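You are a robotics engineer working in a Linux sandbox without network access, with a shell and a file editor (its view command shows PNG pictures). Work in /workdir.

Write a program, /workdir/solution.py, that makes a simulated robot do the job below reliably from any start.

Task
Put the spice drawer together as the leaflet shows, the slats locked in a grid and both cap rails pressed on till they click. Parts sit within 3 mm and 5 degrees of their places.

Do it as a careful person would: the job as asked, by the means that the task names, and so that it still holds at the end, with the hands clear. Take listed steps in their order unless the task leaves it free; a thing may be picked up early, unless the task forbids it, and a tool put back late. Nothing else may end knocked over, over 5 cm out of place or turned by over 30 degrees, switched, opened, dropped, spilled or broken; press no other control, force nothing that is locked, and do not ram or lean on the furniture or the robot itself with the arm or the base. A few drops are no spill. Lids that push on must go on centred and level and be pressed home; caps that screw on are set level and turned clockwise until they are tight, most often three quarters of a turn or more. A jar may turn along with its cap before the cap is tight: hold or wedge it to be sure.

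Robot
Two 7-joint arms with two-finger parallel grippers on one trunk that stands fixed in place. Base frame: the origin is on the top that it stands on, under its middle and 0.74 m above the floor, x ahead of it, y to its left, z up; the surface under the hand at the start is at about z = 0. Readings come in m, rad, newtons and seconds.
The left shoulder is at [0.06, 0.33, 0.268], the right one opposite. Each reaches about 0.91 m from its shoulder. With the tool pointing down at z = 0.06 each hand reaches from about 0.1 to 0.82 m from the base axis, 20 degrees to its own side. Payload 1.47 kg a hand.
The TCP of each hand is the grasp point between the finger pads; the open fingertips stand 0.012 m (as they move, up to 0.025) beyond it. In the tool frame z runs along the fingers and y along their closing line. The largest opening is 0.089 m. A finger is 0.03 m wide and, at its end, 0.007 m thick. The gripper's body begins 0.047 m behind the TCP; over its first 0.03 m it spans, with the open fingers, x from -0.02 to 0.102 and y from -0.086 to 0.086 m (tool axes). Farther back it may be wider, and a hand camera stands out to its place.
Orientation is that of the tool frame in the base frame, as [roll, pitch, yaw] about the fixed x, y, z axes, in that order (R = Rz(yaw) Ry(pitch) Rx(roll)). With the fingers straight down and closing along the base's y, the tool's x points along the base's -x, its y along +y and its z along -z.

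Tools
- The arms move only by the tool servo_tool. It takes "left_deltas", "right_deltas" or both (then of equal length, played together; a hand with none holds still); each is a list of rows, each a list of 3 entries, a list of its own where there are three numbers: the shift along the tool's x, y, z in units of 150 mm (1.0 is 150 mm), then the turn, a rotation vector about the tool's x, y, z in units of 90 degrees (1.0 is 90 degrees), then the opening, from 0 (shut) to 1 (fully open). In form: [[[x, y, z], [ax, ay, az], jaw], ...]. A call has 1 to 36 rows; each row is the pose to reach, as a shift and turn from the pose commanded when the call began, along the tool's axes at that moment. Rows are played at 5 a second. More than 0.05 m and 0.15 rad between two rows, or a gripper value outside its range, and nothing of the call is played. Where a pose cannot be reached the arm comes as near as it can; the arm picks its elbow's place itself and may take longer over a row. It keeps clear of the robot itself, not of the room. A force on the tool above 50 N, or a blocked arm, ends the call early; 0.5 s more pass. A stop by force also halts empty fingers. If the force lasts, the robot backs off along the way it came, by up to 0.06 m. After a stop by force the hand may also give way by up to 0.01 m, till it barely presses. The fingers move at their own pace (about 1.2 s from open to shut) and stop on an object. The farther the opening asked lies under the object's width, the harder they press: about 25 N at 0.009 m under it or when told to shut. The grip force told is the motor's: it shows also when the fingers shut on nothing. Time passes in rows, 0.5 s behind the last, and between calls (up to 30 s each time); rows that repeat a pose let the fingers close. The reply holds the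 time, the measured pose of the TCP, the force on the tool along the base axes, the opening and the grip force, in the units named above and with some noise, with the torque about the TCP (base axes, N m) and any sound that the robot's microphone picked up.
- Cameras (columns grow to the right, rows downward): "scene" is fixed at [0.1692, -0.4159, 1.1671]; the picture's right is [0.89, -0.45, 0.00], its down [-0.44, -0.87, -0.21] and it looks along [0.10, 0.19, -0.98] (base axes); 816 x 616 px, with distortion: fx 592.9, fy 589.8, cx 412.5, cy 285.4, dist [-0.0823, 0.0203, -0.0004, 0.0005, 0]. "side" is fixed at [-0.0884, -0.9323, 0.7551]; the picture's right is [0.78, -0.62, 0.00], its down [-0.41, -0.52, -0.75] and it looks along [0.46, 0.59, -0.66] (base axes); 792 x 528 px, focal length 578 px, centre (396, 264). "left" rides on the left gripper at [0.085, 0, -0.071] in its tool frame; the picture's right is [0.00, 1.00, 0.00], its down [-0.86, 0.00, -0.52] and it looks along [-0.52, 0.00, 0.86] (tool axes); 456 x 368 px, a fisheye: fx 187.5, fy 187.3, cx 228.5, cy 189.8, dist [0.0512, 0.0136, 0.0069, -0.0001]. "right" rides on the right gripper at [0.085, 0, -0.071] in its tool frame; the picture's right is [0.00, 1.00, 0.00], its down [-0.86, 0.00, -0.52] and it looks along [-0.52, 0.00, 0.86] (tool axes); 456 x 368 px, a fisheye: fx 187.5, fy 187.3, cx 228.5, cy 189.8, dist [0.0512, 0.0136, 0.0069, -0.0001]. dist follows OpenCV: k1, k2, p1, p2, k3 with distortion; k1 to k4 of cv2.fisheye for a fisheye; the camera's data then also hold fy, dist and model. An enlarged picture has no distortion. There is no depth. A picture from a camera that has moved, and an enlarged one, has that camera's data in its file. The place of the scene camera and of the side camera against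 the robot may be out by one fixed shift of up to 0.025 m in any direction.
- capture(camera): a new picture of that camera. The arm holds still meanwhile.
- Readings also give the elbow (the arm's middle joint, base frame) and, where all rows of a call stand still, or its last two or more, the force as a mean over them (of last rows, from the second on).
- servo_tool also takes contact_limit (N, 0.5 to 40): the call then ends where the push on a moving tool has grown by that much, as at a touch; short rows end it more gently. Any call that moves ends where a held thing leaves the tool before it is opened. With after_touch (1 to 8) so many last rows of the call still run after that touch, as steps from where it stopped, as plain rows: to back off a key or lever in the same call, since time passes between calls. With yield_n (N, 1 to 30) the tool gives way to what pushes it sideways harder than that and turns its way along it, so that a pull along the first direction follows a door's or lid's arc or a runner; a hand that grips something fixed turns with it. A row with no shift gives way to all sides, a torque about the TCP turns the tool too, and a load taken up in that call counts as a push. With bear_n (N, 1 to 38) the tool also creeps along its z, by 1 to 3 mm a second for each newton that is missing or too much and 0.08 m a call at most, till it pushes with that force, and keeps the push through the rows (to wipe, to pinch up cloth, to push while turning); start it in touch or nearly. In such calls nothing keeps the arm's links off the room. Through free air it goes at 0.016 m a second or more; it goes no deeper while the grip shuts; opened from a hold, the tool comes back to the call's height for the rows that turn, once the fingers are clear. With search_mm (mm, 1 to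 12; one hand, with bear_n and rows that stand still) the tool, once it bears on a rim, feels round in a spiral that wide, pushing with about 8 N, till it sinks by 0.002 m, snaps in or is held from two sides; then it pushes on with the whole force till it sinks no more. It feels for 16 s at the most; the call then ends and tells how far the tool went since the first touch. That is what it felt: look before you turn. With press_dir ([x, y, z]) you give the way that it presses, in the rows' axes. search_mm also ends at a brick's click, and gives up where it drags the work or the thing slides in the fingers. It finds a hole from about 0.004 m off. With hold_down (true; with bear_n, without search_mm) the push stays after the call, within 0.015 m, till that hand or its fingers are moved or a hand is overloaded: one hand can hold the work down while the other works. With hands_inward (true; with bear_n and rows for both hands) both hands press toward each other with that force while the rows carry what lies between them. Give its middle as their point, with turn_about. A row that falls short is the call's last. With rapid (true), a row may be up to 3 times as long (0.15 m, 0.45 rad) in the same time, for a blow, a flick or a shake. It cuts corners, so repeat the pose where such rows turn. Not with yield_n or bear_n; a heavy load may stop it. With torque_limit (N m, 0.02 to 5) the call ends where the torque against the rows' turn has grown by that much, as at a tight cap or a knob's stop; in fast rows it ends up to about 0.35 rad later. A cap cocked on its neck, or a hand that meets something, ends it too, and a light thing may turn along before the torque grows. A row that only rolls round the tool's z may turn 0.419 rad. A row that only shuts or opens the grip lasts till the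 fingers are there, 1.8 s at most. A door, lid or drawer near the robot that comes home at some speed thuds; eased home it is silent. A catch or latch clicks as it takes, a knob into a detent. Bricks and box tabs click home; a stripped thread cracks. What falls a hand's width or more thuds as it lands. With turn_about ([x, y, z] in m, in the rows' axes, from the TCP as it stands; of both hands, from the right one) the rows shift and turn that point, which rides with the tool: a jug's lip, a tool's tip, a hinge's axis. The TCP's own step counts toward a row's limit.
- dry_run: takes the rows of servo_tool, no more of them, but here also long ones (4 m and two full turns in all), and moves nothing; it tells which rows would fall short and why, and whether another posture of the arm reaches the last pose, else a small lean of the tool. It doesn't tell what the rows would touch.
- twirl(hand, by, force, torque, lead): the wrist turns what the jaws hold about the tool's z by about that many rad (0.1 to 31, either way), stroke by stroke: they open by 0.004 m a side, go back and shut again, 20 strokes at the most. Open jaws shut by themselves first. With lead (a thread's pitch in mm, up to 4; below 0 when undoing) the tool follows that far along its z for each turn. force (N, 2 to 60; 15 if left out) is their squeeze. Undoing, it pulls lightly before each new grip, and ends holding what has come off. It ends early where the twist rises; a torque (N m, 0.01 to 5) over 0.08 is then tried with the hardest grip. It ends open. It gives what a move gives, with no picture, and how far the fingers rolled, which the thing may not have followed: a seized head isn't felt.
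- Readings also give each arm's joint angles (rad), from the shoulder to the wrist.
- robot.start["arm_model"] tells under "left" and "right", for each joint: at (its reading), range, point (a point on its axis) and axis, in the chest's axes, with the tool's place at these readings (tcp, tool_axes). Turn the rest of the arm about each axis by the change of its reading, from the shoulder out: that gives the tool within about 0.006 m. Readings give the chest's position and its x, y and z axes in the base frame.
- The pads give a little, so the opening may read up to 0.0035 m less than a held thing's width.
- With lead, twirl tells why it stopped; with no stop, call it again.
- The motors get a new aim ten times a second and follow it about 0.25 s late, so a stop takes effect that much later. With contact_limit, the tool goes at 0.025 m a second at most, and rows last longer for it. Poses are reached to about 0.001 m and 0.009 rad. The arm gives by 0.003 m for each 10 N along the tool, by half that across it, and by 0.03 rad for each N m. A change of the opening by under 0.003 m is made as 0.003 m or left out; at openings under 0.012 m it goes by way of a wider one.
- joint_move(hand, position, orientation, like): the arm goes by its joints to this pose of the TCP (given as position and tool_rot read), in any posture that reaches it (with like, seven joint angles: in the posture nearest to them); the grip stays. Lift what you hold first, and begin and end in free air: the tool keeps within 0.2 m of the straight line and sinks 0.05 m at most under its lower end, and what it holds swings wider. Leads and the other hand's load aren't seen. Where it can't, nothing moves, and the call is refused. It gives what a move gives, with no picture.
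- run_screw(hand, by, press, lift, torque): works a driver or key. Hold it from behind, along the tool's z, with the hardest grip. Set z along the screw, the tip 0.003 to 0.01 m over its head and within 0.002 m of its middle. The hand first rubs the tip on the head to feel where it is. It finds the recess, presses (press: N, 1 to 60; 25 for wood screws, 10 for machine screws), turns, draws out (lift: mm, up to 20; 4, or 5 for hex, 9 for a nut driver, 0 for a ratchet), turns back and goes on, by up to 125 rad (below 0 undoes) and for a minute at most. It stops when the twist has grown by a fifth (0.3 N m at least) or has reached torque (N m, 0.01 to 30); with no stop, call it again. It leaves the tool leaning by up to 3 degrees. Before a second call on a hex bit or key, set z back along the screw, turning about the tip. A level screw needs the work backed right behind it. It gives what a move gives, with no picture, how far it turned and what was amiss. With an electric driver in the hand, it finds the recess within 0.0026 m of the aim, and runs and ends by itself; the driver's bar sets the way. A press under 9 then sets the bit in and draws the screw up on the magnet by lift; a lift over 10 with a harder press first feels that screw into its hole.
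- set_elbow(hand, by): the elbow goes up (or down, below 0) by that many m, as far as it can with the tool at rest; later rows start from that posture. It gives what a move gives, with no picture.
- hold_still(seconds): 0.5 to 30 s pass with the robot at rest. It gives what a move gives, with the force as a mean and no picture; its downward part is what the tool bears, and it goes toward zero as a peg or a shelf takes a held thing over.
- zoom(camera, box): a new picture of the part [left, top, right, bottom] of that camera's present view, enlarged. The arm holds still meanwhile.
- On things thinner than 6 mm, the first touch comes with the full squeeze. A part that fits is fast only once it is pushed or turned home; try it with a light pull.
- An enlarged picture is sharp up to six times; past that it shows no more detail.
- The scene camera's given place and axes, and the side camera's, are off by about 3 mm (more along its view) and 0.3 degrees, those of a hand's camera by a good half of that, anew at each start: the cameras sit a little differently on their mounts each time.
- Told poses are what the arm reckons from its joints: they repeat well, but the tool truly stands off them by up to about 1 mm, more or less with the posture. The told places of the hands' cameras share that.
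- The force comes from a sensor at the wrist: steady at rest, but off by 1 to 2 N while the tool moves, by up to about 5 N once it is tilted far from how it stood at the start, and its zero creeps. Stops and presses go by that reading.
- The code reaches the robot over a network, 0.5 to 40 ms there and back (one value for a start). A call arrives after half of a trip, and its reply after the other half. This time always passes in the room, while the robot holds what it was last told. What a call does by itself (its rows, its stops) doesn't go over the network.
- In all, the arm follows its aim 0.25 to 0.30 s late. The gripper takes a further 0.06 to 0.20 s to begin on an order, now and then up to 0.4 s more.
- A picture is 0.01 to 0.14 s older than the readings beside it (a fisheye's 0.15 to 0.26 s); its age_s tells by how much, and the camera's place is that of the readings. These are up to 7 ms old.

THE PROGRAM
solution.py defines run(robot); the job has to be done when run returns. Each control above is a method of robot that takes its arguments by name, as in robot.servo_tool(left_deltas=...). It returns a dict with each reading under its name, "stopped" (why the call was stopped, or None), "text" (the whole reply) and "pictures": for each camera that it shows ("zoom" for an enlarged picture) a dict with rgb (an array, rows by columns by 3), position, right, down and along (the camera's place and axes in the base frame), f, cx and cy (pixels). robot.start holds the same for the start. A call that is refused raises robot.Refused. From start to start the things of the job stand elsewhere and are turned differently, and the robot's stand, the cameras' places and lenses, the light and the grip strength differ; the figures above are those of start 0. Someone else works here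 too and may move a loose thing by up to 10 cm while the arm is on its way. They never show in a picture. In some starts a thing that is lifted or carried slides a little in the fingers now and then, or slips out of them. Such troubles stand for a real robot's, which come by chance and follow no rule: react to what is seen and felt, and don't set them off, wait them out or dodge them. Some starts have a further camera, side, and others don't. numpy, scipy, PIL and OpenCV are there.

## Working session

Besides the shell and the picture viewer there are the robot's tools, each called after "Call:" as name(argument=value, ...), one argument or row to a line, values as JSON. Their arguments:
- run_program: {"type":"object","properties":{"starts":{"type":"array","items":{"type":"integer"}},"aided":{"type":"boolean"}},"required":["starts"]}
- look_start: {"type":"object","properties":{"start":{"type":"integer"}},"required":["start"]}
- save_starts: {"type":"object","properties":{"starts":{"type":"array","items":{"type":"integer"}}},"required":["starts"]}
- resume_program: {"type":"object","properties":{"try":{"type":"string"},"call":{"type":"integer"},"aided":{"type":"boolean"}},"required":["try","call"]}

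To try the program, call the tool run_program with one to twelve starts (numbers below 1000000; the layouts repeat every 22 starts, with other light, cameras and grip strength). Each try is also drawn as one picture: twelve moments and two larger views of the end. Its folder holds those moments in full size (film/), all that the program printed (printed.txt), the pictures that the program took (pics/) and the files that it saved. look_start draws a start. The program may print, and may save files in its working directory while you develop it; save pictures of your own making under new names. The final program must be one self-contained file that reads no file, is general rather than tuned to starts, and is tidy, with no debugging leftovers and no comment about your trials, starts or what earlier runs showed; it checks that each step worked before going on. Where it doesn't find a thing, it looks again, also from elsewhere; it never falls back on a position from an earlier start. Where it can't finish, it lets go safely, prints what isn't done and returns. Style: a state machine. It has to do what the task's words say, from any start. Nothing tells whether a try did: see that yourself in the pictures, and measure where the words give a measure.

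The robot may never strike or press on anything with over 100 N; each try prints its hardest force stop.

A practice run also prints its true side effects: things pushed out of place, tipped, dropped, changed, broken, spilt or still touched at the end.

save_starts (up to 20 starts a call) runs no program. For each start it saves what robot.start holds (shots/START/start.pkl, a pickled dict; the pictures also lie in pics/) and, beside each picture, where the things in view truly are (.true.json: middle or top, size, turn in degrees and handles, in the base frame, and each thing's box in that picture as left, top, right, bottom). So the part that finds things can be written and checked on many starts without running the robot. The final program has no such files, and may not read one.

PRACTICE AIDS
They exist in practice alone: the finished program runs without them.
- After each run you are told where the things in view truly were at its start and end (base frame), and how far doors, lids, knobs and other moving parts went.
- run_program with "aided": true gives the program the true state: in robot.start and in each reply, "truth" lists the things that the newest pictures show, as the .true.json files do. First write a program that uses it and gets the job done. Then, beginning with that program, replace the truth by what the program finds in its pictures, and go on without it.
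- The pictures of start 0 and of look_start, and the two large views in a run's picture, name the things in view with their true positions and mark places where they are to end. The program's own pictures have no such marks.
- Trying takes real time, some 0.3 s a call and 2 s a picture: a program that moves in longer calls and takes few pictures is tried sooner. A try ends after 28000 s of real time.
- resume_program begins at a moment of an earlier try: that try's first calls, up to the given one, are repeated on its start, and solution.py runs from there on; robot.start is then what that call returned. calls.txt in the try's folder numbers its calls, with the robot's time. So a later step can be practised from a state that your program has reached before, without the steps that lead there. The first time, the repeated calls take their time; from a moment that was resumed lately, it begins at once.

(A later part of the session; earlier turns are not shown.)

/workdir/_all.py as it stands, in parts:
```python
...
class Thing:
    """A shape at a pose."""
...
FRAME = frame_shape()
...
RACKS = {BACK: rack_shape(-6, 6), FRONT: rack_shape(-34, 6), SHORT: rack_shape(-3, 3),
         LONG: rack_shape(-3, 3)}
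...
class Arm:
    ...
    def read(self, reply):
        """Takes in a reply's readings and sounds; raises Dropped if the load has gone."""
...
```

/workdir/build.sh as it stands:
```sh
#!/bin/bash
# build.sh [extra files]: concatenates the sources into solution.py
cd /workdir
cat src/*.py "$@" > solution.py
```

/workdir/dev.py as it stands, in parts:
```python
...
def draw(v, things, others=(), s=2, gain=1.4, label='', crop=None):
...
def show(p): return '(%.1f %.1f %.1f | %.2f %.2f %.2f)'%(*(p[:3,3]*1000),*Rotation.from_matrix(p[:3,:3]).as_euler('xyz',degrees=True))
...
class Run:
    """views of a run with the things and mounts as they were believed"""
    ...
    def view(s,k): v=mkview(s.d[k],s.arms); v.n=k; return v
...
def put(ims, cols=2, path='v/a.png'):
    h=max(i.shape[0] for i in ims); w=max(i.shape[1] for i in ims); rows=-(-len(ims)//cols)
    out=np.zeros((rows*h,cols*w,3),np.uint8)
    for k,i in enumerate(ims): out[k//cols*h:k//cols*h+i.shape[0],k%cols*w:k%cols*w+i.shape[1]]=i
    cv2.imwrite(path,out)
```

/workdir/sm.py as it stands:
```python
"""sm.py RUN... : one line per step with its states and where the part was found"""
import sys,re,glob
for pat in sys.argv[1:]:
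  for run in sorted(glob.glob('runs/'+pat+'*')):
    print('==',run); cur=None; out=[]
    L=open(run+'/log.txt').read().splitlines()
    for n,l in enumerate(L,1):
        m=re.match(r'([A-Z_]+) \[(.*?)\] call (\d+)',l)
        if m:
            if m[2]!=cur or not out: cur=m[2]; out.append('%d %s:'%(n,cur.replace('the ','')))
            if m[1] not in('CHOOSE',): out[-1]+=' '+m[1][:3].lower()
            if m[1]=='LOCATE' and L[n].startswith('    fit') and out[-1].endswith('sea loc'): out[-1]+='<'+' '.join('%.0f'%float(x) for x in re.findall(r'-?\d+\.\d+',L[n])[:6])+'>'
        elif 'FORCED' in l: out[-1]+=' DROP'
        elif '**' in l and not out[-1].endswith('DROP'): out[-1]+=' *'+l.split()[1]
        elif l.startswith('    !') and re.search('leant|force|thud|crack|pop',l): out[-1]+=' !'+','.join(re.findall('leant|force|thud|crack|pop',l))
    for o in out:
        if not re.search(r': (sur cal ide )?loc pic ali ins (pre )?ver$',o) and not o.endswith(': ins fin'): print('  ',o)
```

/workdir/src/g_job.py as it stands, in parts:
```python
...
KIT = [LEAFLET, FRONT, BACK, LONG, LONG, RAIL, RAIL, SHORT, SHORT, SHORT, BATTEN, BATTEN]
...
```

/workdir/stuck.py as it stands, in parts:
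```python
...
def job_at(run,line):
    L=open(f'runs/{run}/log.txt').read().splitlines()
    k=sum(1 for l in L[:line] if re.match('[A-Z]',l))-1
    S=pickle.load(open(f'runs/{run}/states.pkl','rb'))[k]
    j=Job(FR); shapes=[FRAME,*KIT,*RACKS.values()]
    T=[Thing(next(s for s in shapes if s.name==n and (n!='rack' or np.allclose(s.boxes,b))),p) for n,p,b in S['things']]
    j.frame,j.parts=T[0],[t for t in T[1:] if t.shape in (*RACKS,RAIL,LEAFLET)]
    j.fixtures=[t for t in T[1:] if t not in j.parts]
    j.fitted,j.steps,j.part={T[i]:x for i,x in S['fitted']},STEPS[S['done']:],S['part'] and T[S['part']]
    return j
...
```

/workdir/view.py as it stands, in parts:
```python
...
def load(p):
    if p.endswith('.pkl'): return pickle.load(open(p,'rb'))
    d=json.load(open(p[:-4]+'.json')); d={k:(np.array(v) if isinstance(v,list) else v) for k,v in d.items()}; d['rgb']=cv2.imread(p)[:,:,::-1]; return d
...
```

Call:
run_program(
  starts=[11,12,14,15,16,18],
)

```text
start 11: the program ran to its end; ended at 1422 s after 669 calls; force stops 0; side effects: none; picture: runs/048_start11/film.png
truly, at the start (base frame, m): drawer back panel middle [0.33, 0.025, 0.04], turned 180.0 degrees; spice drawer front middle [0.33, -0.499, 0.055], turned 0.0 degrees; short divider slat middle [0.33, 0.078, 0.032], turned 0.0 degrees; short divider slat middle [0.33, 0.126, 0.032], turned 0.0 degrees; short divider slat middle [0.33, 0.174, 0.032], turned 0.0 degrees; long divider slat middle [0.33, -0.385, 0.032], turned 0.0 degrees; long divider slat middle [0.33, -0.433, 0.032], turned 0.0 degrees; cap rail middle [0.386, 0.306, 0.007], turned 57.0 degrees; cap rail middle [0.326, -0.658, 0.007], turned -112.0 degrees; drawer leaflet middle [0.596, -0.235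, 0.133], turned -88.0 degrees; drawer frame middle [0.315, -0.18, 0.046], turned -90.0 degrees
truly, at the end (base frame, m): drawer back panel middle [0.42, -0.184, 0.043], turned 89.0 degrees; spice drawer front middle [0.19, -0.181, 0.058], turned -91.0 degrees; short divider slat middle [0.315, -0.25, 0.035], turned -1.0 degrees; short divider slat middle [0.317, -0.183, 0.035], turned -1.0 degrees; short divider slat middle [0.354, -0.002, 0.026], turned 0.0 degrees; long divider slat middle [0.33, -0.385, 0.032], turned 0.0 degrees; long divider slat middle [0.327, -0.431, 0.032], turned 0.0 degrees; cap rail middle [0.386, 0.306, 0.007], turned 57.0 degrees; cap rail middle [0.326, -0.658, 0.007], turned -112.0 degrees
Not done: the left short slat, the far long slat, the near long slat, the right cap rail, the left cap rail
extra {'choose': -5, 'locate': 4, 'pick': 2, 'DROPPED': 5, 'search': 13, 'restage': 1, 'hand_over': 4, 'insert': -5, 'verify': -5} t=1422 cpu=215

start 12: the program ran to its end; ended at 1637 s after 827 calls; force stops 0; side effects: none; picture: runs/048_start12/film.png
truly, at the start (base frame, m): drawer back panel middle [0.33, 0.025, 0.04], turned 180.0 degrees; spice drawer front middle [0.33, -0.499, 0.055], turned 0.0 degrees; short divider slat middle [0.33, 0.078, 0.032], turned 0.0 degrees; short divider slat middle [0.33, 0.126, 0.032], turned 0.0 degrees; short divider slat middle [0.33, 0.174, 0.032], turned 0.0 degrees; long divider slat middle [0.33, -0.385, 0.032], turned 0.0 degrees; long divider slat middle [0.33, -0.433, 0.032], turned 0.0 degrees; cap rail middle [0.336, 0.303, 0.007], turned -57.0 degrees; cap rail middle [0.265, -0.621, 0.007], turned -102.0 degrees; drawer frame middle [0.315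, -0.18, 0.046], turned -90.0 degrees; drawer leaflet middle [0.592, -0.159, 0.133], turned -90.0 degrees
truly, at the end (base frame, m): drawer back panel middle [0.418, -0.178, 0.043], turned 90.0 degrees; spice drawer front middle [0.187, -0.179, 0.058], turned -90.0 degrees; short divider slat middle [0.314, -0.246, 0.035], turned 0.0 degrees; short divider slat middle [0.314, -0.179, 0.035], turned 0.0 degrees; short divider slat middle [0.314, -0.112, 0.035], turned 0.0 degrees; long divider slat middle [0.348, -0.179, 0.035], turned 90.0 degrees; long divider slat middle [0.28, -0.179, 0.035], turned 90.0 degrees; cap rail middle [0.315, -0.041, 0.086], turned -90.0 degrees; cap rail middle [0.313, -0.317, 0.086], turned -90.0 degrees
The drawer is assembled.
extra {'locate': 11, 'pick': 10, 'align': 10, 'DROPPED': 9, 'search': 10, 'restage': 1, 'hand_over': 4, 'insert': 1} t=1637 cpu=176

start 14: the program ran to its end; ended at 1750 s after 909 calls; force stops 0; side effects: none; picture: runs/048_start14/film.png
truly, at the start (base frame, m): drawer back panel middle [0.33, 0.025, 0.04], turned 180.0 degrees; spice drawer front middle [0.33, -0.499, 0.055], turned 0.0 degrees; short divider slat middle [0.33, 0.078, 0.032], turned 0.0 degrees; short divider slat middle [0.33, 0.126, 0.032], turned 0.0 degrees; short divider slat middle [0.33, 0.174, 0.032], turned 0.0 degrees; long divider slat middle [0.33, -0.385, 0.032], turned 0.0 degrees; long divider slat middle [0.33, -0.433, 0.032], turned 0.0 degrees; cap rail middle [0.293, 0.28, 0.007], turned 91.0 degrees; cap rail middle [0.362, -0.676, 0.007], turned 88.0 degrees; drawer leaflet middle [0.602, -0.094, 0.133], turned -88.0 degrees; drawer frame middle [0.315, -0.18, 0.046], turned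 -90.0 degrees
truly, at the end (base frame, m): drawer back panel middle [0.419, -0.181, 0.043], turned 90.0 degrees; spice drawer front middle [0.188, -0.181, 0.058], turned -90.0 degrees; short divider slat middle [0.315, -0.248, 0.035], turned 0.0 degrees; short divider slat middle [0.315, -0.181, 0.035], turned 0.0 degrees; short divider slat middle [0.315, -0.113, 0.035], turned 0.0 degrees; long divider slat middle [0.349, -0.18, 0.035], turned 90.0 degrees; long divider slat middle [0.281, -0.18, 0.035], turned 90.0 degrees; cap rail middle [0.315, -0.042, 0.086], turned 90.0 degrees; cap rail middle [0.314, -0.318, 0.086], turned 90.0 degrees
The drawer is assembled.
extra {'locate': 13, 'pick': 12, 'align': 9, 'DROPPED': 11, 'search': 13, 'dislodge': 1, 'hand_over': 4, 'insert': -1} t=1750 cpu=229

start 15: the program ran to its end; ended at 3002 s after 1368 calls; force stops 12, the hardest at 69 N; side effects: none; picture: runs/048_start15/film.png
truly, at the start (base frame, m): drawer back panel middle [0.33, 0.025, 0.04], turned -180.0 degrees; spice drawer front middle [0.33, -0.499, 0.055], turned 0.0 degrees; short divider slat middle [0.33, 0.078, 0.032], turned 0.0 degrees; short divider slat middle [0.33, 0.126, 0.032], turned 0.0 degrees; short divider slat middle [0.33, 0.174, 0.032], turned 0.0 degrees; long divider slat middle [0.33, -0.385, 0.032], turned 0.0 degrees; long divider slat middle [0.33, -0.433, 0.032], turned 0.0 degrees; cap rail middle [0.281, 0.296, 0.007], turned -101.0 degrees; cap rail middle [0.354, -0.646, 0.007], turned 116.0 degrees; drawer leaflet middle [0.614, -0.166, 0.133], turned -89.0 degrees; drawer frame middle [0.315, -0.18, 0.046], turned -90.0 degrees
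truly, at the end (base frame, m): drawer back panel middle [0.422, -0.185, 0.043], turned 89.0 degrees; spice drawer front middle [0.191, -0.181, 0.058], turned -91.0 degrees; short divider slat middle [0.319, -0.116, 0.035], turned 179.0 degrees; short divider slat middle [0.317, -0.183, 0.035], turned -1.0 degrees; short divider slat middle [0.316, -0.25, 0.035], turned -1.0 degrees; long divider slat middle [0.351, -0.183, 0.035], turned 89.0 degrees; long divider slat middle [0.284, -0.183, 0.035], turned 89.0 degrees; cap rail middle [0.319, -0.044, 0.086], turned -91.0 degrees; cap rail middle [0.315, -0.32, 0.086], turned 89.0 degrees
The drawer is assembled.
extra {'locate': 26, 'pick': 9, 'align': 9, 'DROPPED': 9, 'search': 29, 'hand_over': 5, 'BLOCKED': 12, 'recover': 12, 'dislodge': 4} t=3002 cpu=422

start 16: the program ran to its end; ended at 1753 s after 928 calls; force stops 1, the hardest at 50 N; side effects: none; picture: runs/048_start16/film.png
truly, at the start (base frame, m): drawer back panel middle [0.328, 0.025, 0.04], turned 180.0 degrees; spice drawer front middle [0.33, -0.499, 0.055], turned 0.0 degrees; short divider slat middle [0.33, 0.078, 0.032], turned 0.0 degrees; short divider slat middle [0.33, 0.126, 0.032], turned 0.0 degrees; short divider slat middle [0.33, 0.174, 0.032], turned 0.0 degrees; long divider slat middle [0.33, -0.385, 0.032], turned 0.0 degrees; long divider slat middle [0.33, -0.433, 0.032], turned 0.0 degrees; cap rail middle [0.334, 0.249, 0.007], turned -93.0 degrees; cap rail middle [0.31, -0.557, 0.007], turned -89.0 degrees; drawer leaflet middle [0.608, -0.096, 0.133], turned -90.0 degrees; drawer frame middle [0.315, -0.18, 0.046], turned -90.0 degrees
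truly, at the end (base frame, m): drawer back panel middle [0.419, -0.18, 0.043], turned 90.0 degrees; spice drawer front middle [0.189, -0.181, 0.058], turned -90.0 degrees; short divider slat middle [0.315, -0.248, 0.035], turned 0.0 degrees; short divider slat middle [0.315, -0.181, 0.035], turned 0.0 degrees; short divider slat middle [0.315, -0.114, 0.035], turned 0.0 degrees; long divider slat middle [0.349, -0.181, 0.035], turned 90.0 degrees; long divider slat middle [0.282, -0.181, 0.035], turned 90.0 degrees; cap rail middle [0.315, -0.043, 0.086], turned -90.0 degrees; cap rail middle [0.315, -0.319, 0.086], turned -90.0 degrees
The drawer is assembled.
extra {'locate': 17, 'pick': 14, 'align': 12, 'DROPPED': 10, 'search': 12, 'restage': 5, 'BLOCKED': 3, 'recover': 3, 'dislodge': 1, 'insert': 1, 'hand_over': 2} t=1753 cpu=212

start 18: the program ran to its end; ended at 2112 s after 1014 calls; force stops 6, the hardest at 67 N; side effects: none; picture: runs/048_start18/film.png
truly, at the start (base frame, m): drawer back panel middle [0.33, 0.025, 0.04], turned 180.0 degrees; spice drawer front middle [0.33, -0.499, 0.055], turned 0.0 degrees; short divider slat middle [0.33, 0.078, 0.032], turned 0.0 degrees; short divider slat middle [0.33, 0.126, 0.032], turned 0.0 degrees; short divider slat middle [0.33, 0.174, 0.032], turned 0.0 degrees; long divider slat middle [0.33, -0.385, 0.032], turned 0.0 degrees; long divider slat middle [0.33, -0.433, 0.032], turned 0.0 degrees; cap rail middle [0.341, 0.326, 0.007], turned 97.0 degrees; cap rail middle [0.336, -0.685, 0.007], turned -114.0 degrees; drawer leaflet middle [0.593, -0.079, 0.133], turned -90.0 degrees; drawer frame middle [0.315, -0.18, 0.046], turned -90.0 degrees
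truly, at the end (base frame, m): drawer back panel middle [0.419, -0.18, 0.043], turned 90.0 degrees; spice drawer front middle [0.188, -0.181, 0.058], turned -90.0 degrees; short divider slat middle [0.314, -0.247, 0.035], turned 0.0 degrees; short divider slat middle [0.314, -0.18, 0.035], turned 0.0 degrees; short divider slat middle [0.315, -0.113, 0.035], turned 0.0 degrees; long divider slat middle [0.348, -0.18, 0.035], turned 90.0 degrees; long divider slat middle [0.281, -0.179, 0.035], turned 90.0 degrees; cap rail middle [0.346, -0.015, 0.008], turned 89.0 degrees; cap rail middle [0.314, -0.318, 0.086], turned -90.0 degrees
Not done: the left cap rail
extra {'choose': -1, 'locate': 21, 'pick': 16, 'align': 12, 'DROPPED': 9, 'search': 19, 'hand_over': 2, 'insert': 2, 'verify': -1, 'BLOCKED': 7, 'recover': 7, 'restage': 1, 'press': -1, 'dislodge': 4} t=2112 cpu=296
```

```bash
cd /workdir && python sm.py 048 2>&1 | cut -c1-1300
```

```text
== runs/048_start11
   1 back panel: sur cal ide loc pic ali DROP !thud *Dropped sea loc<331 -7 28 90 0 -178> pic res loc sea loc<521 244 4 90 -0 92> pic han ali ins ver
   130 front: loc pic ali DROP !thud *Dropped sea loc<287 -506 8 -67 -1 1> pic han ali ins ver
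   191 right short slat: loc pic ali DROP !thud *Dropped sea loc<342 7 40 -132 -0 -180> loc pic han han ali ins ver
   265 middle short slat: loc pic ali DROP sea loc<331 126 5 -0 0 -180> pic ali ins ver
   313 left short slat: loc pic ali DROP !thud *Dropped sea sea loc<388 274 64 -144 -0 -33> pic sea sea sea sea sea sea fin
== runs/048_start12
   1 back panel: sur cal ide loc pic ali DROP sea loc<334 21 20 51 0 180> pic res loc sea loc<582 -388 6 90 -1 92> pic han ali ins ver
   118 front: loc pic ali DROP sea loc<312 -235 62 -94 -19 -55> pic han ali ins ali ins ver
   206 right short slat: loc pic ali DROP sea loc<330 63 15 0 -0 -180> pic ali ins ver
   256 middle short slat: loc pic ali DROP sea loc<304 144 26 -90 0 -165> pic han ali ins ver
   309 left short slat: loc pic ali DROP sea loc<336 174 5 -0 0 180> pic ali ins ver
   356 far long slat: loc pic ali DROP sea loc<334 -385 5 -0 0 -180> pic ali ins ver
   403 near long slat: loc pic ali DROP sea loc<326 -237 80 -90 6 57> pic han ali ins ver
   455 right cap rail: loc pic ali DROP sea loc<264 -619 -0 0 0 -11> pic ali ins pre ver
   499 left cap rail: loc pic ali DROP !thud *Dropped sea loc<336 304 0 -0 -0 -146> pic ali ins pre ver
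== runs/048_start14
   1 back panel: sur cal ide loc pic ali DROP !thud *Dropped sea loc dis sea loc<257 21 21 52 -0 -179> pic han ali ins ver
   347 front: loc pic ali DROP sea loc<319 -236 58 -90 -20 -50> pic han ali ins ver
   411 right short slat: loc pic ali DROP sea loc<329 64 26 -90 -0 154> pic han ali ins ver
   465 middle short slat: loc pic ali DROP sea ver
   489 left short slat: loc pic ali DROP !thud *Dropped sea loc<322 174 6 0 -0 0> pic *Dropped sea loc<321 174 6 0 0 0> pic ali ins ver
   553 far long slat: loc pic ali DROP sea loc<331 -385 5 5 0 0> pic ali ins ver
   600 near long slat: loc pic ali DROP sea loc<334 -276 88 90 -3 -129> pic han ali ins ver
   651 right cap rail: loc pic ali DROP sea loc<359 -677 4 0 -1 179> pic ali !thud *Dropped sea loc<382 -631 1 0 0 179> pic ali ins pre ver
   744 left cap rail: loc pic ali DROP !thud *Dropped sea loc<292 281 1 -0 0 2> pic sea loc<278 371 10 -94 -0 -178> pic loc pic ali ins pre ver
== runs/048_start15
   1 back panel: sur cal ide loc pic ali DROP sea loc<328 24 6 -0 0 180> pic ali ins ver
   177 front: loc pic ali DROP !thud *Dropped sea loc<327 -491 50 88 4 10> pic han ali ins ver
   244 right short slat: loc pic ali DROP sea loc !force *Blocked rec sea loc !force *Blocked rec sea loc !force *Blocked rec sea loc !force *Blocked rec sea loc !force *Blocked rec sea loc !force *Blocked rec sea loc dis loc pic ali ins ver
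   413 middle short slat: loc !force *Blocked rec sea loc !force *Blocked rec sea loc !force *Blocked rec sea loc !force *Blocked rec sea loc !force *Blocked rec sea loc !force *Blocked rec sea loc dis sea loc<368 75 22 -64 -0 -0> pic han ali DROP !thud *Dropped sea sea sea loc dis loc pic ali ins ver
   664 left short slat: loc sea loc dis sea sea loc<364 10 34 -122 0 -180> pic han han ali DROP !thud *Dropped sea sea sea loc<314 -36 2 -55 -0 -0> pic ali ins ver
   865 far long slat: loc pic ali DROP sea loc<330 -386 5 0 -0 0> pic ali ins ver
   912 near long slat: loc pic ali DROP !thud *Dropped sea loc<380 -420 19 -90 -0 13> pic han ali ins ver
   965 right cap rail: loc pic ali DROP sea loc<356 -646 -0 -0 -0 26> pic ali ins pre ver
   1009 left cap rail: loc pic ali DROP !thud *Dropped sea loc<283 295 0 -0 0 170> pic ali ins pre ver
== runs/048_start16
   1 back panel: sur cal ide loc pic ali DROP !thud *Dropped sea loc<335 -31 5 50 -0 180> pic res !force *Blocked rec res *Blocked rec res loc pic ali *Blocked rec res loc dis sea loc<510 267 0 0 -0 76> pic ali ins ver
   252 front: loc pic ali DROP sea loc<326 -502 8 -66 0 0> pic han ali ins ali ins ver
   324 right short slat: loc pic ali DROP sea loc<329 77 6 -0 0 180> pic ali ins ver
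   373 middle short slat: loc pic ali DROP !thud *Dropped sea loc<327 125 5 0 -0 -180> pic ali ali ins ver
   426 left short slat: loc pic ali DROP !thud *Dropped sea loc<326 173 5 0 -0 -0> pic ali ins ver
   475 far long slat: loc pic ali DROP sea loc<333 -385 5 -0 -0 180> pic *Dropped sea loc<336 -385 5 -0 -0 180> pic ali ins ver
   538 near long slat: loc loc pic ali DROP sea loc<337 -446 29 -111 1 -176> pic han ali ins ver
   591 right cap rail: loc sea loc<387 -555 2 0 1 1> pic ali DROP sea loc<318 -292 79 -0 1 -0> pic ali ins pre ver
   679 left cap rail: loc pic res loc pic ali DROP sea loc<361 284 9 -80 -0 176> pic loc pic ali ins pre ver
== runs/048_start18
   1 back panel: sur cal ide loc pic ali DROP sea loc<360 -136 56 -90 -18 129> pic han ali ins ver
   98 front: loc pic ali DROP sea loc<322 -249 63 -94 -20 -46> pic han ali ins ali ins ali ali ins ver
   200 right short slat: loc pic ali DROP !thud *Dropped sea loc<323 11 34 -124 -0 180> pic *Blocked rec sea loc<324 -31 3 53 1 -180> pic !force *Blocked rec sea loc<323 -34 4 56 0 -180> pic !force *Blocked rec sea loc<322 11 34 -126 0 -180> pic !force *Blocked rec sea loc<323 -30 1 51 0 -180> pic !force *Blocked rec sea loc<322 -31 2 52 -0 -180> pic !force *Blocked rec sea loc<322 -31 1 52 0 180> pic !force *Blocked rec sea loc<322 -30 1 51 0 180> pic res loc pic ali ins ver
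   470 middle short slat: loc loc pic ali DROP sea loc<338 126 5 -0 0 180> pic ali ins ver
   520 left short slat: loc pic ali DROP sea loc<285 -128 48 0 23 -0> pic ali ins ver
   569 far long slat: loc pic ali DROP sea loc<341 -164 74 0 -8 89> pic ali ins ver
   618 near long slat: loc pic ali DROP sea loc<335 -434 6 -0 0 -0> pic ali ins ver
   663 right cap rail: loc pic ali DROP sea loc<336 -684 0 0 -0 -24> pic ali ins ali ins pre ver
   717 left cap rail: loc pic ali DROP !thud *Dropped sea loc dis sea loc dis sea loc dis sea loc dis fin
```

```bash
cd /workdir && cat lg.sh; ./lg.sh 048_start15 244 300 | cut -c1-330
```

```text
#!/bin/bash
# lg.sh RUN FROM TO : the log without the fits of searches
grep -n "" runs/$1/log.txt | sed -n "$2,$3p" | grep -v "fit leaflet\|fit frame\|misfit" | awk '/SEARCH|IDENTIFY/{s=1;print;next} /^[0-9]*:[A-Z]/{s=0} !s' | cut -c1-${4:-190}
244:CHOOSE [the right short slat] call 215 t=464 cpu=82
245:LOCATE [the right short slat] call 215 t=464 cpu=82
246:    fit short slat v49-49 (329.9 77.3 4.2 | 0.03 -0.15 -0.06) step [-0.8 -0.4  0.   0.1 -0.   1.4] sup 0.79 end 0.66 n 138 ev 61
247:PICK [the right short slat] call 218 t=471 cpu=82
248:    grasp left q 0 along 0 open 30 w 6.0 (0.0 0.0 52.8 | 180.00 0.00 -0.00)
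249:ALIGN [the right short slat] call 224 t=480 cpu=83
250:    FORCED DROP 2 19 (330.0 78.3 71.8 | -0.21 -0.15 -0.11)
251:    ** Dropped ['(330.0 77.7 180.0 | 179.91 -0.11 -0.11)', '(280.1 -559.5 329.8 | -179.91 0.17 0.11)']
252:SEARCH [the right short slat] call 226 t=483 cpu=83
268:LOCATE [the right short slat] call 246 t=515 cpu=93
269:    ! right stopped in row 4 (right hand): the force on the tool passed its limit at 69 N (the readings are from after the stop); the commanded pose is now the measured one
270:    short right 41 (250.1 56.9 106.2 | -136.59 -0.80 -2.18) of (249.5 54.5 90.3 | -129.95 -0.34 -0.15) q [-0.305, -0.466, 1.384, 2.679, 1.97, 0.702, -0.508] stopped in row 4 (right hand)
271:    ** Blocked ['(279.9 559.4 330.1 | -179.91 -0.00 -0.17)', '(250.1 56.9 106.2 | -136.59 -0.80 -2.18)']
272:RECOVER [the right short slat] call 251 t=545 cpu=94
273:    short right 4 (249.6 56.2 151.4 | -132.53 -0.23 -0.57) of (250.1 56.9 146.2 | -136.59 -0.80 -2.18) q [-0.127, -0.574, 1.129, 2.717, 1.869, 0.834, -0.412] 
274:SEARCH [the right short slat] call 253 t=550 cpu=94
287:LOCATE [the right short slat] call 275 t=595 cpu=101
288:    ! right stopped in row 5 (right hand): the force on the tool passed its limit at 50 N (the readings are from after the stop); the commanded pose is now the measured one
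289:    short right 42 (413.7 54.6 115.9 | -130.18 -0.11 -0.40) of (414.2 54.6 91.4 | -130.20 -0.25 -0.15) q [-0.042, 0.264, 0.74, 2.32, 1.489, 0.487, -0.693] stopped in row 5 (right hand): 
290:    ** Blocked ['(280.2 560.3 329.8 | -179.91 -0.00 -0.17)', '(413.7 54.6 115.9 | -130.18 -0.11 -0.40)']
291:RECOVER [the right short slat] call 280 t=619 cpu=102
292:SEARCH [the right short slat] call 282 t=622 cpu=102
```

```bash
cd /workdir && ./lg.sh 048_start18 200 270 | cut -c1-330
```

```text
200:CHOOSE [the right short slat] call 269 t=555 cpu=68
201:LOCATE [the right short slat] call 269 t=555 cpu=68
202:    fit short slat v56-56 (329.4 78.1 3.9 | -0.02 -0.01 180.00) step [ 0.3 -0.2  0.4 -0.1 -0.3  2.3] sup 0.85 end 0.70 n 140 ev 70
203:PICK [the right short slat] call 272 t=562 cpu=69
204:    grasp left q 0 along 0 open 30 w 5.9 (0.0 0.0 52.8 | 180.00 0.00 180.00)
205:ALIGN [the right short slat] call 278 t=571 cpu=69
206:    FORCED DROP 7 21 (329.0 78.1 147.8 | 0.03 -0.12 179.71)
207:    ! left heard: thud
208:    ** Dropped ['(345.3 -1.4 199.9 | 179.97 0.23 -0.29)', '(279.7 -560.1 329.6 | -179.91 0.00 0.00)']
209:SEARCH [the right short slat] call 280 t=576 cpu=69
255:LOCATE [the right short slat] call 300 t=608 cpu=81
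256:    fit short slat v64-64 (322.8 11.2 34.5 | -124.31 -0.01 179.73) step [-0.9 -0.2  0.1 51.6 -3.   3.6] sup 0.73 end 0.71 n 148 ev 56
257:PICK [the right short slat] call 304 t=634 cpu=84
258:    short left 4 (244.5 44.2 70.6 | 136.31 -0.52 1.09) of (242.9 41.8 64.1 | 132.90 0.01 -0.27) q [1.531, -0.251, -0.674, 2.873, 1.974, 0.346, -1.056] 
259:    ** Blocked ['(244.5 44.2 70.6 | 136.31 -0.52 1.09)', '(279.8 -560.0 329.8 | -179.91 0.00 0.00)']
260:    grasp left q 2 along 80 open 32 w 33.2 (80.0 -2.6 -10.0 | 8.59 0.00 180.00)
261:RECOVER [the right short slat] call 305 t=635 cpu=84
262:    short left 5 (243.0 44.3 103.7 | 132.81 0.00 -0.40) of (244.5 44.2 110.6 | 136.31 -0.52 1.09) q [1.52, -0.459, -0.688, 2.927, 1.735, 0.265, -0.871] 
263:SEARCH [the right short slat] call 307 t=638 cpu=84
```

```bash
cd /workdir && sed -n 252,268p runs/048_start15/log.txt | cut -c1-200; sed -n 250,254p runs/048_start15/calls.txt | cut -c1-300; ls runs/048_start15/ runs/048_start15/film | head -40; cat res.sh; cat tail_probe.py | head -30
```

```text
SEARCH [the right short slat] call 226 t=483 cpu=83
    fit frame v50-56 (314.5 -180.3 -0.0 | 0.00 -0.00 -0.16) step [-0.2  0.7 -0.   0.  -0.  -0.1] sup 0.48 end 0.41 n 1942 ev 254
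    fit long slat v50-56 (329.0 -386.4 5.0 | -1.33 0.46 0.19) step [ -1.7   0.   -0.1 -23.9   9.6   5.8] sup 0.54 end 0.62 n 381 ev 74
    fit long slat v50-56 (329.1 -431.2 1.4 | -4.56 0.07 179.88) step [  1.7  -0.4  -3.8 -80.   -1.1   0.2] sup 0.62 end 0.72 n 394 ev 108
    fit cap rail v50-56 (281.9 296.9 -1.9 | -6.73 0.03 169.04) step [  -0.5   -1.    -2.1 -117.4    1.9    0.8] sup 0.63 end 0.64 n 1383 ev 384
    fit cap rail v50-56 (354.6 -646.3 -2.0 | -1.01 -0.07 26.11) step [  1.2   1.2  -2.1 -17.5  -0.   -1.9] sup 0.52 end 0.36 n 152 ev 26
    fit short slat v50-56 (330.3 173.5 4.9 | -0.87 0.07 179.91) step [  0.1   0.3   0.2 -15.    0.4   0.5] sup 0.57 end 0.57 n 1483 ev 328
    fit short slat v50-56 (329.7 123.5 12.5 | -1.61 -0.07 179.90) step [  0.1   2.9   7.6 -28.   -3.6   0.2] sup 0.40 end 0.47 n 1438 ev 78
    fit short slat v50-56 (316.1 -245.8 10.8 | 5.01 0.26 -0.21) step [ 1.9  0.7  2.7 87.5  4.7  1.4] sup 0.33 end 0.27 n 813 ev -13
    fit short slat v50-56 (315.5 -245.2 11.0 | 6.00 0.21 -0.26) step [ 2.4  0.2  0.2 17.2 -1.  -0.8] sup 0.31 end 0.17 n 765 ev -30
    fit short slat v50-56 (314.7 -251.1 64.3 | -174.01 0.31 -0.21) step [-1.6  0.1  0.2 17.  -0.8  0.1] sup 0.31 end 0.09 n 735 ev -33
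    fit short slat v50-56 (333.9 84.0 8.0 | -0.82 -0.22 -0.07) step [  3.1   6.7   3.8 -14.8  -1.2   1.3] sup 0.31 end 0.24 n 1447 ev -60
    fit short slat v50-56 (334.2 83.6 66.8 | 0.55 0.45 0.28) step [ 4.4  5.  -5.  13.2 10.6  6.8] sup 0.22 end 0.18 n 1447 ev -192
    fit short slat v50-56 (330.0 92.2 23.8 | -39.95 -0.34 -0.15) step [  0.5  -0.1   1.3 -62.7  -8.9   2.1] sup 0.65 end 0.72 n 1691 ev 514
    fit short slat v50-56 (329.8 126.9 65.3 | 139.98 -0.33 -0.14) step [ 0.   0.1 -0.1 -1.2 -0.2 -0.3] sup 0.56 end 0.48 n 1568 ev 332
      misfit [353.2  11.7]
LOCATE [the right short slat] call 246 t=515 cpu=93
250 543.7 s servo_tool
251 545.0 s servo_tool
252 546.9 s servo_tool
253 550.4 s joint_move
254 551.1 s servo_tool
runs/048_start15/:
calls.txt
data.pkl
film
film.png
log.txt
pics
printed.txt
solution.py
states.pkl

runs/048_start15/film:
00_0s.png
01_56s.png
02_157s.png
03_258s.png
04_423s.png
05_664s.png
06_1040s.png
07_1293s.png
08_1610s.png
09_1983s.png
10_2569s.png
11_3002s.png
#!/bin/bash
# res.sh RUN LINE [steps] [extra files]
cd /workdir; python mkresume.py $1 $2; echo "_CTX['more'] = ${3:-1}" >> /tmp/resume.py; shift; shift; shift; ./build.sh tail_dev.py /tmp/resume.py "$@"


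def run(robot):
    robot.start['pictures'] = {}
    b = Bench(robot)
    arm = b.arms[1]
    arm.opening = 0
    def say(tag, r):
        print(tag, r['time_s'], np.round(r['right_position'], 4), np.round(r['right_tool_rot'], 3), np.round(r['right_joint angles'], 3), np.round(r['right_elbow'], 3), np.round(r['right_contact_force'], 1), [l[:260] for l in r['text'].splitlines() if not l.startswith(('left', 'right_', 'chest', 'time'))])
    say('start', robot.start)
    for k in range(3):
        try:
            r = robot.set_elbow(hand='right', by=0.2); say('elbow', r)
        except robot.Refused as e:
            print('refused', e)
    down = [raised(arm.aim, -0.004 * k) for k in (1, 2, 3)]
    print('dry', robot.dry_run(**arm.rows(down))['text'][:400])
    r = robot.servo_tool(**arm.rows(down)); say('plain', r)
```

```bash
cd /workdir && cat > t38.py <<'EOF'
from dev import *
import sys
run,line=sys.argv[1],int(sys.argv[2])
import re
L=open(f'runs/{run}/log.txt').read().splitlines()
k=sum(1 for l in L[:line] if re.match('[A-Z]',l))-1
S=pickle.load(open(f'runs/{run}/states.pkl','rb'))[k]
shapes=[FRAME,*KIT,*RACKS.values()]
T=[Thing(next(s for s in shapes if s.name==n and (n!='rack' or np.allclose(s.boxes,b))),p) for n,p,b in S['things']]
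print(S['state'],show(T[S['part']].pose))
R=Run('runs/'+run)
put([draw(R.view(int(n)),[T[S['part']]],[t for t in T if t is not T[S['part']]],s=2,label=n) for n in sys.argv[3:]],2)
EOF
python t38.py 048_start15 268 50 52 54 56
```

```text
LOCATE (330.0 92.2 23.8 | -39.95 -0.34 -0.15)
```

View /workdir/v/a.png

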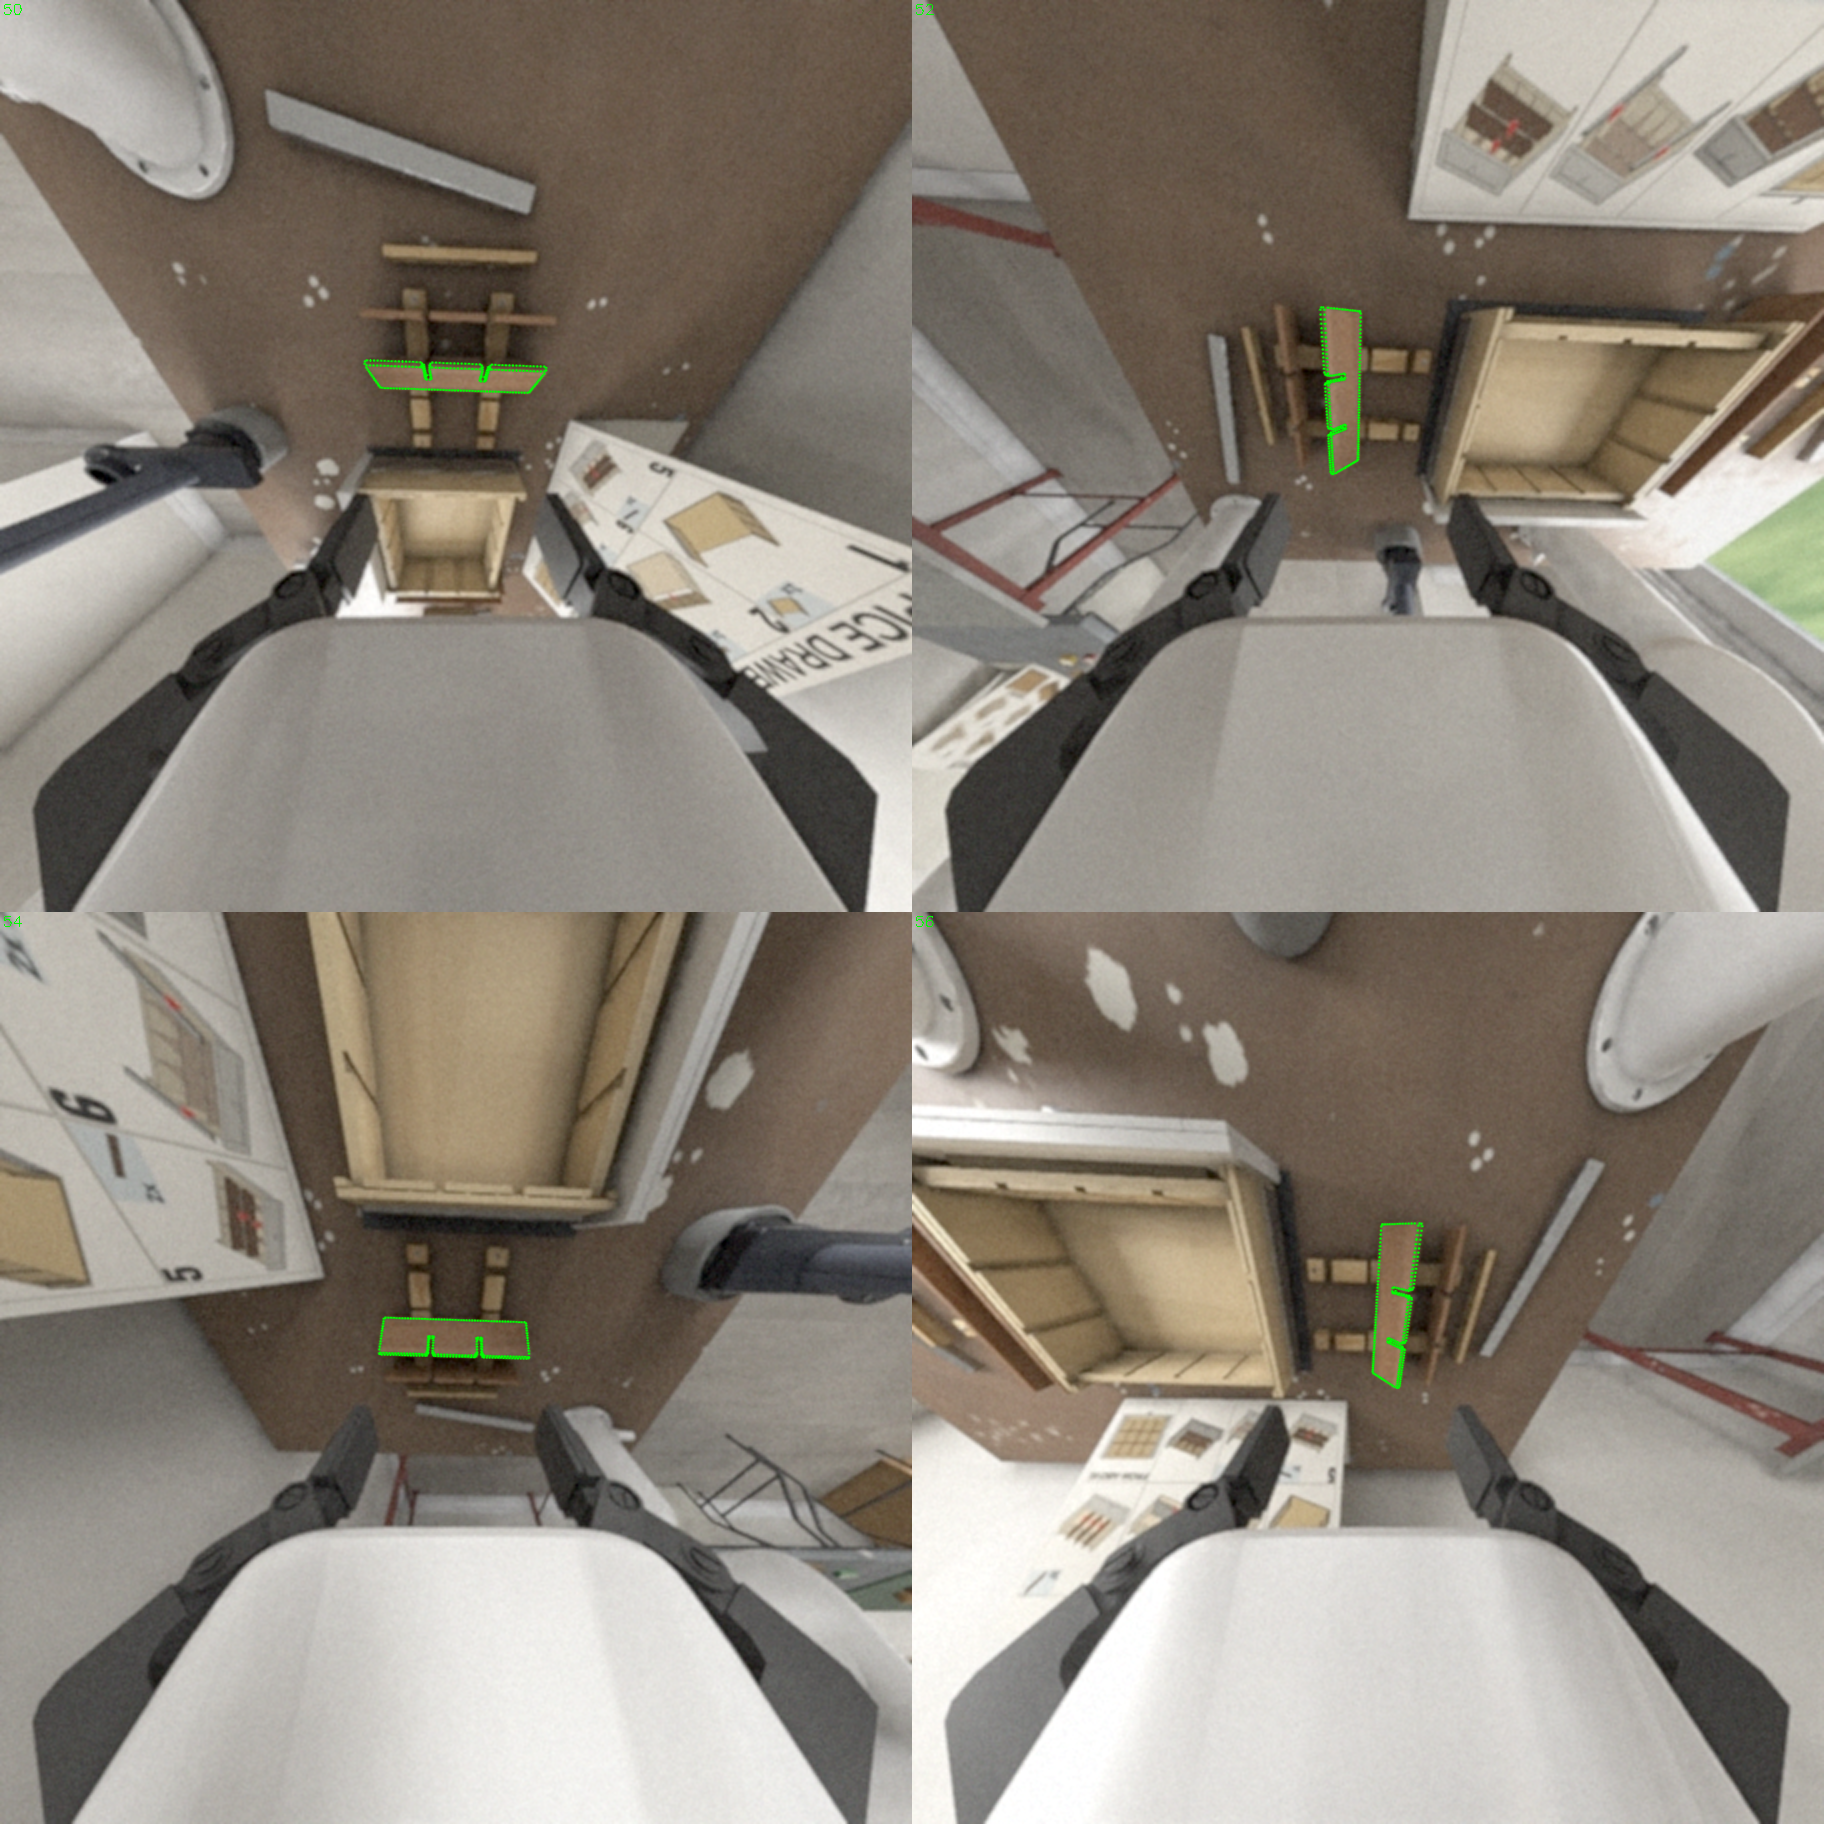

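```bash
cd /workdir && cat > solution.py <<'EOF'
def run(robot):
    print(robot.start['text'])
    robot.zoom(camera='scene', box=[250, 60, 600, 330])
    robot.capture(camera='left')
EOF
```

```text
(no output)
```

Call:
resume_program(
  try="048_start15",
  call=251,
)

```text
start 15: the program ran to its end; ended at 545 s after 2 calls; force stops 1, the hardest at 69 N; side effects: wd base is still touched; picture: runs/049_start15/film.png
truly, at the start (base frame, m): drawer back panel middle [0.33, 0.025, 0.04], turned -180.0 degrees; spice drawer front middle [0.33, -0.499, 0.055], turned 0.0 degrees; short divider slat middle [0.33, 0.078, 0.032], turned 0.0 degrees; short divider slat middle [0.33, 0.126, 0.032], turned 0.0 degrees; short divider slat middle [0.33, 0.174, 0.032], turned 0.0 degrees; long divider slat middle [0.33, -0.385, 0.032], turned 0.0 degrees; long divider slat middle [0.33, -0.433, 0.032], turned 0.0 degrees; cap rail middle [0.281, 0.296, 0.007], turned -101.0 degrees; cap rail middle [0.354, -0.646, 0.007], turned 116.0 degrees; drawer leaflet middle [0.614, -0.166, 0.133], turned -89.0 degrees; drawer frame middle [0.315, -0.18, 0.046], turned -90.0 degrees
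truly, at the end (base frame, m): drawer back panel middle [0.419, -0.181, 0.043], turned 90.0 degrees; spice drawer front middle [0.188, -0.181, 0.058], turned -90.0 degrees; short divider slat middle [0.33, 0.11, 0.045], turned 0.0 degrees; short divider slat middle [0.33, 0.127, 0.032], turned 0.0 degrees; short divider slat middle [0.33, 0.174, 0.032], turned 0.0 degrees; long divider slat middle [0.33, -0.385, 0.032], turned 0.0 degrees; long divider slat middle [0.329, -0.433, 0.032], turned 0.0 degrees; cap rail middle [0.281, 0.296, 0.007], turned -101.0 degrees; cap rail middle [0.354, -0.646, 0.007], turned 116.0 degrees; drawer frame middle [0.315, -0.18, 0.046], turned -90.0 degrees; drawer leaflet middle [0.614, -0.166, 0.133], turned -89.0 degrees
time_s: 545.0
left_position: [0.28, 0.5595, 0.3298]
left_tool_rot: [-3.137, -0.002, -0.003]
left_contact_force: [-0.1, 0.5, -0.6]
left_torque: [-0.04, -0.02, 0.02]
left_grip_width: 0.0884
left_grasp_force: 0.1
left_joint angles: [-0.782, -0.552, -0.017, 2.255, -0.012, 1.433, -0.798]
left_elbow: [-0.0181, 0.254, 0.545]
right_position: [0.2501, 0.0567, 0.1061]
right_tool_rot: [-2.384, -0.014, -0.038]
right_contact_force: [-0.9, -1.3, -1.3]
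right_torque: [0.17, 0.04, -0.08]
right_grip_width: 0.0776
right_grasp_force: 0.1
right_joint angles: [-0.305, -0.466, 1.384, 2.679, 1.97, 0.702, -0.508]
right_elbow: [-0.0421, -0.244, 0.534]
right joints allow a turn about the tool's z of: [3.84, -3.142]
chest position: [-0.0001, 0.0001, 0.2679]
chest axes: [[1.0, -0.0001, 0.0], [0.0001, 1.0, 0.0], [0.0, 0.0, 1.0]]
stops so far: 1, the hardest at 69 N
stopped in row 4 (right hand): the force on the tool passed its limit at 69 N (the readings are from after the stop); the commanded pose is now the measured one
```

```bash
cd /workdir && ls runs/049_start15/pics runs/049_start15/film; python - <<'EOF'
import cv2,glob,numpy as np
fs=sorted(glob.glob('runs/049_start15/pics/*.png'))[-2:]
a=cv2.imread('runs/049_start15/film.png'); print(a.shape,fs)
EOF
```

```text
runs/049_start15/film:
00_0s.png
01_29s.png
02_50s.png
03_75s.png
04_102s.png
05_157s.png
06_187s.png
07_244s.png
08_292s.png
09_377s.png
10_446s.png
11_545s.png

runs/049_start15/pics:
291_zoom.json
291_zoom.png
292_left.json
292_left.png
(1000, 1280, 3) ['runs/049_start15/pics/291_zoom.png', 'runs/049_start15/pics/292_left.png']
```

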